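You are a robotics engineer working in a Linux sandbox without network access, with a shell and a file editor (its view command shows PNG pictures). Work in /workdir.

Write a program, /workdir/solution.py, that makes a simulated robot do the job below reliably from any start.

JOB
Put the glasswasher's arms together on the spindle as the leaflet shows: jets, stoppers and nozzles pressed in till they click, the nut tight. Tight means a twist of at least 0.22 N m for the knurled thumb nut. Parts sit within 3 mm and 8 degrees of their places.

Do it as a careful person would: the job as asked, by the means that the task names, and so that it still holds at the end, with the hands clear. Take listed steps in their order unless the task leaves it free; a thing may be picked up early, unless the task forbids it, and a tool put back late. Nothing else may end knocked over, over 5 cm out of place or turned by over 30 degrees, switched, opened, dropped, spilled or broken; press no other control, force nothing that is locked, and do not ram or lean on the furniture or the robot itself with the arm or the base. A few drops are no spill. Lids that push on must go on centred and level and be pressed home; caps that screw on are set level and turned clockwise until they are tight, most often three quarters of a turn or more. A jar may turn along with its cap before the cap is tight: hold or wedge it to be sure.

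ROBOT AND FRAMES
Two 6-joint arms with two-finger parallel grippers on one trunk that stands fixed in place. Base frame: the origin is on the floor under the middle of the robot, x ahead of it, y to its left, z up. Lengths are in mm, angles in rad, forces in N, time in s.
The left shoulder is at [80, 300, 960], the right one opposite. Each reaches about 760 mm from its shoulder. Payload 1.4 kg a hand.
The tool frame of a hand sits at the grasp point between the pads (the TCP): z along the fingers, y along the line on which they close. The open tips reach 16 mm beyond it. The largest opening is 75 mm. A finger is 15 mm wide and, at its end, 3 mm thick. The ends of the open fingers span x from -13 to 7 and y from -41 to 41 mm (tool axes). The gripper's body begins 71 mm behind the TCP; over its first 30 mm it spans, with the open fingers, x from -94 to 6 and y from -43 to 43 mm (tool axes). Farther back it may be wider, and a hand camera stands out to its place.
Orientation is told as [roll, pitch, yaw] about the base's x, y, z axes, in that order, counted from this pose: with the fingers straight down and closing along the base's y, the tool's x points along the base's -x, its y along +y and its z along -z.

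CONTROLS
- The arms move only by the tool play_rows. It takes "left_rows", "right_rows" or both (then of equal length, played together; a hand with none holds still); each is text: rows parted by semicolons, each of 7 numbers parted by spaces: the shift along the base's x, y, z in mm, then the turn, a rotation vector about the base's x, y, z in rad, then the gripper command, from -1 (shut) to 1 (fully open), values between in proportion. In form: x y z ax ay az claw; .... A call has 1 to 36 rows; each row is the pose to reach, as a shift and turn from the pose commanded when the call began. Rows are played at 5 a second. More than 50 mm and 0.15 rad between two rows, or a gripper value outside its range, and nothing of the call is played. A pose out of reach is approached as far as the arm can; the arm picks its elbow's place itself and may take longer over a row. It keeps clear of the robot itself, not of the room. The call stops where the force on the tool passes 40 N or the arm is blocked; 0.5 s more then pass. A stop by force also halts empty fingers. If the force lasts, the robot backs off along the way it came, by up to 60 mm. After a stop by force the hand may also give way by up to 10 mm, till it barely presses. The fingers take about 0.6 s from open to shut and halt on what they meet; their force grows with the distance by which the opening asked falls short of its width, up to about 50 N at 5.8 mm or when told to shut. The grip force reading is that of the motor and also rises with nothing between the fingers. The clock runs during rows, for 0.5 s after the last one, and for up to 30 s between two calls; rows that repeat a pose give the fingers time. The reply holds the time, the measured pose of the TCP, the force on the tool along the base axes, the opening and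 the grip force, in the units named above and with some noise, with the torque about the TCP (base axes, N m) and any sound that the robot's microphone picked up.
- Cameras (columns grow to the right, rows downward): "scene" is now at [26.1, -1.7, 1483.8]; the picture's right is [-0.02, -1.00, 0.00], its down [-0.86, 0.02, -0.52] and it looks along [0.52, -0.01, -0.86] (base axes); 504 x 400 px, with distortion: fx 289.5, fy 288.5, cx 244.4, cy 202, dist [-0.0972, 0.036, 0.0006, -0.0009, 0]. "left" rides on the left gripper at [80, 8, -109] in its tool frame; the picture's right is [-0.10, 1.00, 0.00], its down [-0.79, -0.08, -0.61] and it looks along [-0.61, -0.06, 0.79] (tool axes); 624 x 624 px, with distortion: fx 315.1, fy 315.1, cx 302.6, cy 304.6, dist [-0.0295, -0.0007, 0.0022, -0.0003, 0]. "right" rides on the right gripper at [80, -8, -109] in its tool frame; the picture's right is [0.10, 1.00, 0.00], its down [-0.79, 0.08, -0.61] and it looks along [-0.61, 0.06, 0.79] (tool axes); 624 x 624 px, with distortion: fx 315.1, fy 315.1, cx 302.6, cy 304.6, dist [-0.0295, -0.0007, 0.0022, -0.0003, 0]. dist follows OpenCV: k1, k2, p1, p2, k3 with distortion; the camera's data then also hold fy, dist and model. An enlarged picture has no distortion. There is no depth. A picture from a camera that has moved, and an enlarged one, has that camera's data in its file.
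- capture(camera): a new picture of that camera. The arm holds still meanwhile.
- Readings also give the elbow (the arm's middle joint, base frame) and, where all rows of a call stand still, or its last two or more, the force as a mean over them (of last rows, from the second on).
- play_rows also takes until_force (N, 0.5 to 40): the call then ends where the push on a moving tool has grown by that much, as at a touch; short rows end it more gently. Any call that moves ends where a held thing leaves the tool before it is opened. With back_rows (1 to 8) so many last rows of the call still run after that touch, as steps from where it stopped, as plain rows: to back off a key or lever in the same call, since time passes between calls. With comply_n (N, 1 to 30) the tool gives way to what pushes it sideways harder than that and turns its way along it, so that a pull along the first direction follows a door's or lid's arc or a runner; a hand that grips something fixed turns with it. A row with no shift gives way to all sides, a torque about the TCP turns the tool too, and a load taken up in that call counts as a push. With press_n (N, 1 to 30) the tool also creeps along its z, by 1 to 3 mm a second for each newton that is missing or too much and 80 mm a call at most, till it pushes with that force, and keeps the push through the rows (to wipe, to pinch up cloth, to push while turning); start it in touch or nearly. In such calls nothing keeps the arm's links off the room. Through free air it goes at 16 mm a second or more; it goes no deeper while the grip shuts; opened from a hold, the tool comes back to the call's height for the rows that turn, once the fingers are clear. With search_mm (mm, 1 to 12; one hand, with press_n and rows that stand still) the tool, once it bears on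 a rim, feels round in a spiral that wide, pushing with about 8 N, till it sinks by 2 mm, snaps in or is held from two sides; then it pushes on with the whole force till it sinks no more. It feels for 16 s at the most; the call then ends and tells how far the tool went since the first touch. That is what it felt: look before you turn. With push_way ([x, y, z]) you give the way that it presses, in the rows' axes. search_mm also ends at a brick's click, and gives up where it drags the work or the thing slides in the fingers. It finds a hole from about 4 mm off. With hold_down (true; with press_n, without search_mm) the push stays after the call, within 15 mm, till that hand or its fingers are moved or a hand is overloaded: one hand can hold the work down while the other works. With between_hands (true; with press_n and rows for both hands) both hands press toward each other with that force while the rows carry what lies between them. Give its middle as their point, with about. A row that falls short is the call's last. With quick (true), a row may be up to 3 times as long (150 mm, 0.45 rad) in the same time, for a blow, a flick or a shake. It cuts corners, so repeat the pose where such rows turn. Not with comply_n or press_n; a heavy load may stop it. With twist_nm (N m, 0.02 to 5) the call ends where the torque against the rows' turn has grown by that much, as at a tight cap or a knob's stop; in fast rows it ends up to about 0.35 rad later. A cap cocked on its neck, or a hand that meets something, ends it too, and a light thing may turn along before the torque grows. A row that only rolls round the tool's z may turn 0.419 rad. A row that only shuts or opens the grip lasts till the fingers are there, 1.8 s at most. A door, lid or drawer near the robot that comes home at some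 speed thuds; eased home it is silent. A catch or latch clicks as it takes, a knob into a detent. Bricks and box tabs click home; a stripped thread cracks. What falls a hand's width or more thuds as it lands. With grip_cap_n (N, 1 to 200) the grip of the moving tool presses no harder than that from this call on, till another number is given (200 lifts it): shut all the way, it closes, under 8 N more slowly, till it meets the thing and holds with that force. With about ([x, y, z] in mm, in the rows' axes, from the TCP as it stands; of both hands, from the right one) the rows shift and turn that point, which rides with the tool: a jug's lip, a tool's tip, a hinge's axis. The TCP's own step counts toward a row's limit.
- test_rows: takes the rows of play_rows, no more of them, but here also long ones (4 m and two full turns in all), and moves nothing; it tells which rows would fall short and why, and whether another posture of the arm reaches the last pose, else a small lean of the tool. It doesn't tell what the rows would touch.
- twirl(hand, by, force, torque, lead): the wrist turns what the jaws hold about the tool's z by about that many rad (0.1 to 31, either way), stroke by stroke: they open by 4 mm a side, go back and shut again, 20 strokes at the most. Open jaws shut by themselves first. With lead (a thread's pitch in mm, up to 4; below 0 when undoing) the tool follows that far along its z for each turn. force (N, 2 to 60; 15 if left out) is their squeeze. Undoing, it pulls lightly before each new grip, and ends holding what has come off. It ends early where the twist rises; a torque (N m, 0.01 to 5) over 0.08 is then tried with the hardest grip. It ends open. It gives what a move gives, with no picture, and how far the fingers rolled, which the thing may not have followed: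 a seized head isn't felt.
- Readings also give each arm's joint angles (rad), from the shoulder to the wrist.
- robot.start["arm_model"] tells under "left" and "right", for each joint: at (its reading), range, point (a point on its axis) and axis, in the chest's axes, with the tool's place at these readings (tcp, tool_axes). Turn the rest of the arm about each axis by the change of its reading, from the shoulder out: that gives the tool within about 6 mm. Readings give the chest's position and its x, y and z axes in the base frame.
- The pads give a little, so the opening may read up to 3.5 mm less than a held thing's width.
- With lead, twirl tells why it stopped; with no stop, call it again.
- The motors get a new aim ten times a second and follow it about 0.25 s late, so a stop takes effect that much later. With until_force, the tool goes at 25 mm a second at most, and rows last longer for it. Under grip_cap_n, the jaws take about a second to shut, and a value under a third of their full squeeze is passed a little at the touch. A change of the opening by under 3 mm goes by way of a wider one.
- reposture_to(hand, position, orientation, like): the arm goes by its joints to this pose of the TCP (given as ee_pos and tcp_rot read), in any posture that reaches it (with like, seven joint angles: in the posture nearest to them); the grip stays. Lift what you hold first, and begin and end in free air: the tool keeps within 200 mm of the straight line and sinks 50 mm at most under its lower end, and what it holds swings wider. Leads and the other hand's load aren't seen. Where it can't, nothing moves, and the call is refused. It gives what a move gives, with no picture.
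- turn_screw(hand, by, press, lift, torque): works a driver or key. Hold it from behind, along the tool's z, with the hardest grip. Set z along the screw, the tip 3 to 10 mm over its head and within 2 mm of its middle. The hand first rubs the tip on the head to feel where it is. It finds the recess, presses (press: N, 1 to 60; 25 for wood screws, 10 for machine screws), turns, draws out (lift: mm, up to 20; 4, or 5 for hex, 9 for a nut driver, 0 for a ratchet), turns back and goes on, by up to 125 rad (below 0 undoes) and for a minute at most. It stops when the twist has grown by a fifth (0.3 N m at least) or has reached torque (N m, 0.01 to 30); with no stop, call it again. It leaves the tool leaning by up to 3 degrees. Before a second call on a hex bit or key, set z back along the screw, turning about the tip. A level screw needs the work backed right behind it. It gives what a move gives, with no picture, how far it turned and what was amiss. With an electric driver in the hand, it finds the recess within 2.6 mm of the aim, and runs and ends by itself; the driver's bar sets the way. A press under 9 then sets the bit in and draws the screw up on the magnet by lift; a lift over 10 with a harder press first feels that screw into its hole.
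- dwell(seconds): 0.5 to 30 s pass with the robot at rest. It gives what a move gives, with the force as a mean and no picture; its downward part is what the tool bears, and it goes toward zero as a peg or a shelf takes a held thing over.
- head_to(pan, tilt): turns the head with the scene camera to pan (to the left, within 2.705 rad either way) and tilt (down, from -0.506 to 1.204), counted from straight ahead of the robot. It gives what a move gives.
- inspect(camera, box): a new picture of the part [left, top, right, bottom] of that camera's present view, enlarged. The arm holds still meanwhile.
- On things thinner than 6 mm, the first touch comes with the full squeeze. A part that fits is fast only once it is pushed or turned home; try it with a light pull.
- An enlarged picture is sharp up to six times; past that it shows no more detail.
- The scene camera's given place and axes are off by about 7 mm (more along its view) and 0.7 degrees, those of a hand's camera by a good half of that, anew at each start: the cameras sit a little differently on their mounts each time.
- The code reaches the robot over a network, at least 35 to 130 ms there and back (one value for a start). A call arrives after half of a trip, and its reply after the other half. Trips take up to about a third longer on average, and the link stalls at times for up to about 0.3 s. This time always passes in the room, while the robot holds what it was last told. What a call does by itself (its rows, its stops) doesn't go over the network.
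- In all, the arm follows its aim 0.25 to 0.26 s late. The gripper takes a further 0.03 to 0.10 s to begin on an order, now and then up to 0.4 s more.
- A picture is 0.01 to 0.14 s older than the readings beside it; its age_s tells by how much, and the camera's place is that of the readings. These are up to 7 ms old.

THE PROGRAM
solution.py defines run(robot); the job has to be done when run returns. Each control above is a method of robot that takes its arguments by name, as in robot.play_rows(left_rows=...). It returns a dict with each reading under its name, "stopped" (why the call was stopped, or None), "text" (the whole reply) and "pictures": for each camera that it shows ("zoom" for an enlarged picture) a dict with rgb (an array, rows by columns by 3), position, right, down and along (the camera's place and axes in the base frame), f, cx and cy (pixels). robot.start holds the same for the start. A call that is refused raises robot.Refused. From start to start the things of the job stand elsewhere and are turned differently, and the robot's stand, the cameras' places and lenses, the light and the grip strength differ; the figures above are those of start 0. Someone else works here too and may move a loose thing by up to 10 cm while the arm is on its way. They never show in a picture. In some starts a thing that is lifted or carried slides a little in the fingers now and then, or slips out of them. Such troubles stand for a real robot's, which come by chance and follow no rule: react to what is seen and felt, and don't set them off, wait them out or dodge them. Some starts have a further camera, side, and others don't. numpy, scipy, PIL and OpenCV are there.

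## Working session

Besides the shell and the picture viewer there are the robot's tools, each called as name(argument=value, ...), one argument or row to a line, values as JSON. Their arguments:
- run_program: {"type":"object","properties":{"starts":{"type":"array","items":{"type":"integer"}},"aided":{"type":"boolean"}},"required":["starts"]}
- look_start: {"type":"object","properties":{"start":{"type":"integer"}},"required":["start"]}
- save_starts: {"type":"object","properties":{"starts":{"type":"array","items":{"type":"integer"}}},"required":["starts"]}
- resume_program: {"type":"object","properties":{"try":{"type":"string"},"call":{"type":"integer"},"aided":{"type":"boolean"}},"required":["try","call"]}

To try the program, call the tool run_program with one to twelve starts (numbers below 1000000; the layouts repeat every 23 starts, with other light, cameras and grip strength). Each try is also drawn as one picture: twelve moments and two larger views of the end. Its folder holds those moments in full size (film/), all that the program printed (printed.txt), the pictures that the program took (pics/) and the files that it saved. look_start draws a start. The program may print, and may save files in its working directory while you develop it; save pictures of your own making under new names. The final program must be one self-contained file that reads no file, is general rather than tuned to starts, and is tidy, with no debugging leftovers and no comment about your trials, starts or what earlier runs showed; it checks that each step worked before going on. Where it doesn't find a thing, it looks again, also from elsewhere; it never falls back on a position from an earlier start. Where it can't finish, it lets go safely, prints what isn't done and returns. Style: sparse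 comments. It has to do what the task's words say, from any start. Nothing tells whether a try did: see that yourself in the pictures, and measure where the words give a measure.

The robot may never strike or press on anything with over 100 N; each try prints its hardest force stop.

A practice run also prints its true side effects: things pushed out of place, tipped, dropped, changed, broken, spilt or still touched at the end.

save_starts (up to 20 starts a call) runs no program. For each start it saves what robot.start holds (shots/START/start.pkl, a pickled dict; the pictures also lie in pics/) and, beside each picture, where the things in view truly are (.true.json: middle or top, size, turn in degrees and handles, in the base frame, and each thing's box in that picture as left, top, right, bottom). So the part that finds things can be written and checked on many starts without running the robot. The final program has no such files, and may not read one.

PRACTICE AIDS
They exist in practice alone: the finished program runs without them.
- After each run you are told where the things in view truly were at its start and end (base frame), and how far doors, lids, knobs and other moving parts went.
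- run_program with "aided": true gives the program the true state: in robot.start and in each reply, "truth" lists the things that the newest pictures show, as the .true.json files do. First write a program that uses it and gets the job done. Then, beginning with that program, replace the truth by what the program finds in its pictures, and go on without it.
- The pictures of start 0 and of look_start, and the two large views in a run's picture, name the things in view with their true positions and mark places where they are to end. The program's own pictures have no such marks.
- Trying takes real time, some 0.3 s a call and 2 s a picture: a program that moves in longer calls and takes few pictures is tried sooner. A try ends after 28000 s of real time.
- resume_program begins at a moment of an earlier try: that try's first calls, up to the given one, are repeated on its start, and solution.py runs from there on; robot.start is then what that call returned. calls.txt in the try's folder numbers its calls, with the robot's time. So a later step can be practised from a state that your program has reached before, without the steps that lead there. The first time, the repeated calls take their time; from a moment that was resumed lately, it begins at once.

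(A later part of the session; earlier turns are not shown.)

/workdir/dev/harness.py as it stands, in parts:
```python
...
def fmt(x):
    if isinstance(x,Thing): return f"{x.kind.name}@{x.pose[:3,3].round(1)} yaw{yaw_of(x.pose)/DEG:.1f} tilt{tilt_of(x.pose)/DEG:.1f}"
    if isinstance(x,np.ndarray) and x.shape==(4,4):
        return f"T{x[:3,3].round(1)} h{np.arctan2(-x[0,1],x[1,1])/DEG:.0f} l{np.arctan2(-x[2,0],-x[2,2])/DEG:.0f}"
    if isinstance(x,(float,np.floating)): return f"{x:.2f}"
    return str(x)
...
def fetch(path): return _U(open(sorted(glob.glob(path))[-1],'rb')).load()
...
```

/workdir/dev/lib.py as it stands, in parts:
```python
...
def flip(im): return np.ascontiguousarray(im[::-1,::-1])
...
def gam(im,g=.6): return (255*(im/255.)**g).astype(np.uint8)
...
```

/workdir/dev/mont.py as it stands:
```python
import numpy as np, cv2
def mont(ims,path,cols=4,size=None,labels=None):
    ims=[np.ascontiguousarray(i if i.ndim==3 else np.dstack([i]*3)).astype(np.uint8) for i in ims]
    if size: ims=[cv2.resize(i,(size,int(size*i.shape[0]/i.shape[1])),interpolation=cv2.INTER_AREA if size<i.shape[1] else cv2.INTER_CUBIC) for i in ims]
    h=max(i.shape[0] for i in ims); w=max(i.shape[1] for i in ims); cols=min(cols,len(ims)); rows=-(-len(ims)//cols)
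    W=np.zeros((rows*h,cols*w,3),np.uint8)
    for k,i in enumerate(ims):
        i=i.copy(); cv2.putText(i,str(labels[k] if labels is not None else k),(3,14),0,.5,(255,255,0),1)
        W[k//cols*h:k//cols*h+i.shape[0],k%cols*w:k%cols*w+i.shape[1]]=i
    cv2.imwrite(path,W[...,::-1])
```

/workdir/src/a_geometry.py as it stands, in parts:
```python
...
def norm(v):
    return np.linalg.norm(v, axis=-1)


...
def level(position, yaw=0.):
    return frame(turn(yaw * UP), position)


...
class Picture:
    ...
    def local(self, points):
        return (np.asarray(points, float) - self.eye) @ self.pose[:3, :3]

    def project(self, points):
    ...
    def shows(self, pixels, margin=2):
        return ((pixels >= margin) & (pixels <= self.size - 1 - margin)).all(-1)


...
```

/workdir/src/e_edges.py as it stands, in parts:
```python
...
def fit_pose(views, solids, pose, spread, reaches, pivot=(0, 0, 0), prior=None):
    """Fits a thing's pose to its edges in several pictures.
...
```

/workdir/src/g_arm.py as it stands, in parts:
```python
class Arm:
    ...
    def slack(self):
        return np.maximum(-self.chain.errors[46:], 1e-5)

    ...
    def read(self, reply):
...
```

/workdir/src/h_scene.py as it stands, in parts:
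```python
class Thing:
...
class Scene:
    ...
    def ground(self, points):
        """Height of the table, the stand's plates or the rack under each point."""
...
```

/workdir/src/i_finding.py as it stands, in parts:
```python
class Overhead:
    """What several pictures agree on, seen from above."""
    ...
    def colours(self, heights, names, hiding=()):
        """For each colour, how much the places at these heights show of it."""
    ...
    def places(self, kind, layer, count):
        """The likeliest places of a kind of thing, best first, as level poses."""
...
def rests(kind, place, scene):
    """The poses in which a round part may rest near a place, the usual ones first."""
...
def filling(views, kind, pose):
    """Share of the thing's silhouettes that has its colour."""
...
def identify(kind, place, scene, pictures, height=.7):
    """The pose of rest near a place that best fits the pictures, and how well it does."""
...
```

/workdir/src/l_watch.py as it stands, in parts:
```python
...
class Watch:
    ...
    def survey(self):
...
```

```bash
cd /workdir
cat > /tmp/t.py <<'E'
exec(open('/workdir/dev/lib.py').read())
w=fetch('/workdir/runs/020_start4/keep/0056_watch.pkl'); P=fetch('/workdir/runs/020_start4/keep/*survey.pkl')
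for t in w.scene.things[1:]: print(fmt(t))
pt=vec(611,2,750)
ims=[]
for p in sorted(P,key=lambda p:norm(p.eye-pt))[:16]:
    if p.local(pt)[2]>40 and p.shows(p.project(pt),5):
        u=p.project(pt).astype(int); im=cv2.copyMakeBorder(gam(p.rgb,.7),60,60,60,60,0)[u[1]:u[1]+120,u[0]:u[0]+120]; ims.append(flip(im))
mont(ims[:10],'/tmp/m.png',5,300)
o=Overhead(P); L=o.colours(w.scene.ground(o.grid)+11,['blue'])['blue']
for pl,sc in o.places(BLUE,L,8): print(pl[:3,3],sc)
E
python /tmp/t.py
```

```text
stand@[538.9 -48.  739.9] yaw-0.2 tilt0.1
rack@[ 527.1 -369.   740. ] yaw-2.3 tilt0.2
leaflet@[ 768.6 -105.8  740.9] yaw0.4 tilt30.5
wash arm@[550.3 190.3 740.5] yaw-1.8 tilt0.3
rinse arm@[703.4 378.2 738.6] yaw73.1 tilt0.2
blue jet@[ 469.2 -525.9  740.1] yaw0.0 tilt0.0
blue jet@[604.7   3.8 740.5] yaw0.0 tilt0.0
blue jet@[ 341.8 -226.5  740. ] yaw-0.0 tilt0.0
yellow jet@[ 626.4 -239.3  740.4] yaw0.0 tilt0.0
yellow jet@[ 455.5 -194.8  740.5] yaw0.0 tilt0.0
nozzle@[ 665.9 -404.4  740.1] yaw-0.0 tilt0.0
nozzle@[ 560.6 -533.3  746.6] yaw170.9 tilt89.9
nozzle@[ 355.9 -190.7  739.8] yaw-0.0 tilt0.0
nozzle@[406.6 -62.9 740.1] yaw0.0 tilt0.0
sleeve@[344.3 -19.9 739.9] yaw-0.0 tilt0.1
bush@[530.6 419.1 739.7] yaw-0.0 tilt0.0
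bush@[356.6  88.7 740.3] yaw0.0 tilt0.0
nut@[ 377.5 -277.7  740.6] yaw-0.0 tilt0.1
stopper@[ 509.3 -499.8  739.5] yaw0.0 tilt0.0
stopper@[ 604.9 -507.1  739.6] yaw-0.0 tilt0.0
[ 470. -525.  740.] 0.87622434
[ 342.5 -227.5  740. ] 0.86303455
[605.   5. 740.] 0.8300781
[ 522.5 -167.5  740. ] 0.69129276
```

View /tmp/m.png

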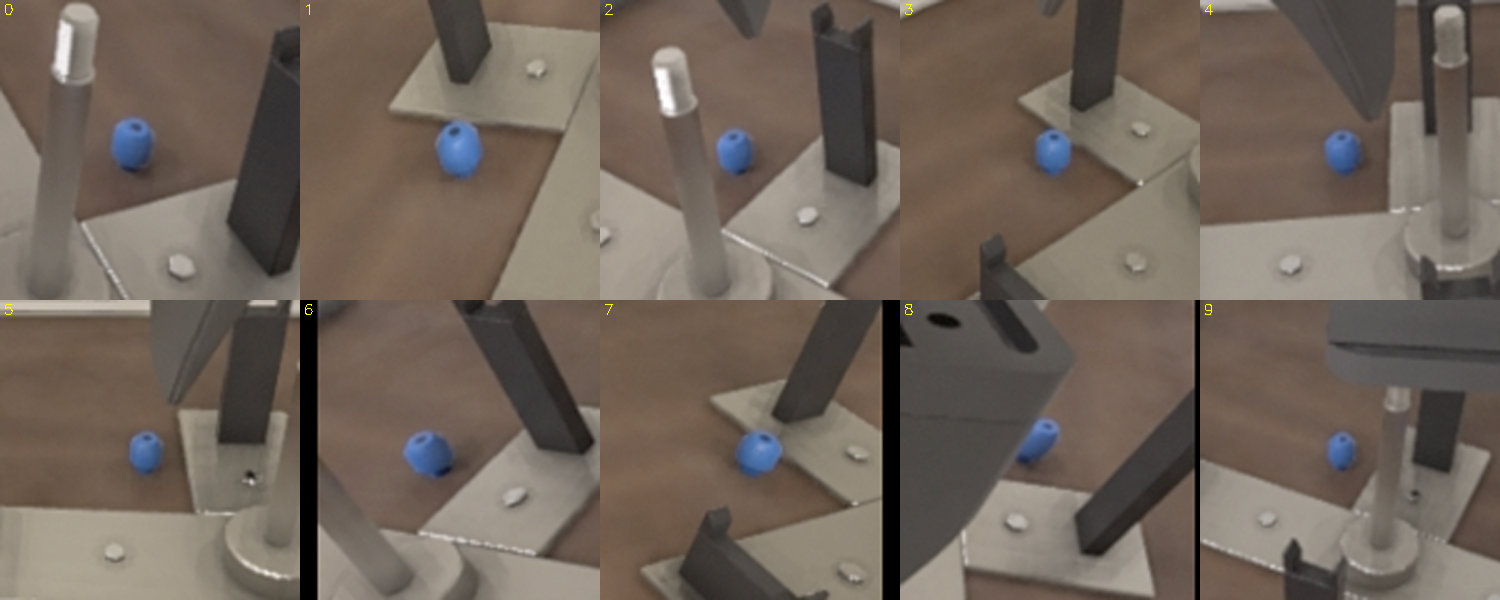

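```bash
cd /workdir; cat > /tmp/t.py <<'E'
exec(open('/workdir/dev/lib.py').read())
w=fetch('/workdir/runs/020_start4/keep/0056_watch.pkl'); P=fetch('/workdir/runs/020_start4/keep/*survey.pkl')
pt=vec(522,-167,755)
pose,share=identify(BLUE,level([522.5,-167.5,740]),w.scene,P); print(fmt(Thing(BLUE,pose)),share)
views=w.scene.views(P,pt,11); print(len(views))
ims=[]
for p in sorted(P,key=lambda p:norm(p.eye-pt))[:16]:
    if p.local(pt)[2]>40 and p.shows(p.project(pt),5):
        u=p.project(pt).astype(int); im=cv2.copyMakeBorder(gam(p.rgb,.7),40,40,40,40,0)[u[1]:u[1]+80,u[0]:u[0]+80]; ims.append(flip(im))
mont(ims[:10],'/tmp/m.png',5,300)
for start in rests(BLUE,pt,w.scene):
    q,s,_=fit_pose(views,BLUE.solids,start,slack(BLUE,start,4),(5,3,1.5),BLUE.centre); print(fmt(Thing(BLUE,q)),round(s,2),round(filling(views,BLUE,q),2))
E
python /tmp/t.py; python - <<'E'
import json,glob
for f in glob.glob('/workdir/shots/4/pics/*true.json'):
    d=json.load(open(f)); d=d if isinstance(d,list) else d.get('things',d)
    for t in d:
        if 'blue' in t['name']: print(f[-20:],t)
E
```

```text
blue jet@[ 522.8 -167.2  745. ] yaw0.0 tilt0.0 0.7291641509845826
6
blue jet@[ 522.8 -167.2  745.1] yaw0.0 tilt0.0 0.73 1.0
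blue jet@[ 523.2 -167.4  766.5] yaw0.0 tilt180.0 0.67 1.0
blue jet@[ 512.  -167.6  752.8] yaw-1.9 tilt89.9 0.34 1.0
blue jet@[ 514.  -174.5  753.1] yaw-103.6 tilt90.1 0.31 1.0
blue jet@[ 519.9 -179.9  752.9] yaw-111.1 tilt90.5 0.43 1.0
blue jet@[ 529.1 -178.6  753.1] yaw74.8 tilt90.0 0.44 1.0
blue jet@[ 531.6 -175.1  753.3] yaw131.0 tilt89.5 0.35 1.0
blue jet@[ 532.4 -166.3  752.9] yaw-166.3 tilt89.8 0.33 0.97
blue jet@[ 531.6 -162.4  752.9] yaw-57.3 tilt90.0 0.34 0.98
blue jet@[ 527.2 -158.4  752.8] yaw-113.1 tilt89.7 0.34 0.99
blue jet@[ 521.  -157.   753.2] yaw111.8 tilt90.2 0.37 1.0
blue jet@[ 513.1 -161.6  752.9] yaw-49.0 tilt90.0 0.36 1.0
/000_scene.true.json {'name': 'blue wash jet', 'centre': [348.0, -229.0, 751.0], 'size': [16.0, 16.0, 22.0], 'yaw': 142.0, 'tilt': 0, 'foot_top_z': [740.0, 761.0]}
/000_scene.true.json {'name': 'blue wash jet', 'centre': [529.0, -169.0, 756.0], 'size': [16.0, 16.0, 22.0], 'yaw': 175.0, 'tilt': 0, 'foot_top_z': [745.0, 766.0]}
/000_scene.true.json {'name': 'blue wash jet', 'centre': [476.0, -528.0, 751.0], 'size': [16.0, 16.0, 22.0], 'yaw': -59.0, 'tilt': 0, 'foot_top_z': [740.0, 761.0]}
/000_right.true.json {'name': 'blue wash jet', 'centre': [348.0, -229.0, 751.0], 'size': [16.0, 16.0, 22.0], 'yaw': 142.0, 'tilt': 0, 'foot_top_z': [740.0, 761.0], 'box': [265, 206, 278, 221]}
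/000_right.true.json {'name': 'blue wash jet', 'centre': [529.0, -169.0, 756.0], 'size': [16.0, 16.0, 22.0], 'yaw': 175.0, 'tilt': 0, 'foot_top_z': [745.0, 766.0], 'box': [302, 323, 312, 336]}
/000_right.true.json {'name': 'blue wash jet', 'centre': [476.0, -528.0, 751.0], 'size': [16.0, 16.0, 22.0], 'yaw': -59.0, 'tilt': 0, 'foot_top_z': [740.0, 761.0], 'box': [62, 275, 77, 288]}
s/000_left.true.json {'name': 'blue wash jet', 'centre': [348.0, -229.0, 751.0], 'size': [16.0, 16.0, 22.0], 'yaw': 142.0, 'tilt': 0, 'foot_top_z': [740.0, 761.0]}
s/000_left.true.json {'name': 'blue wash jet', 'centre': [529.0, -169.0, 756.0], 'size': [16.0, 16.0, 22.0], 'yaw': 175.0, 'tilt': 0, 'foot_top_z': [745.0, 766.0], 'box': [43, 342, 57, 353]}
s/000_left.true.json {'name': 'blue wash jet', 'centre': [476.0, -528.0, 751.0], 'size': [16.0, 16.0, 22.0], 'yaw': -59.0, 'tilt': 0, 'foot_top_z': [740.0, 761.0]}
```

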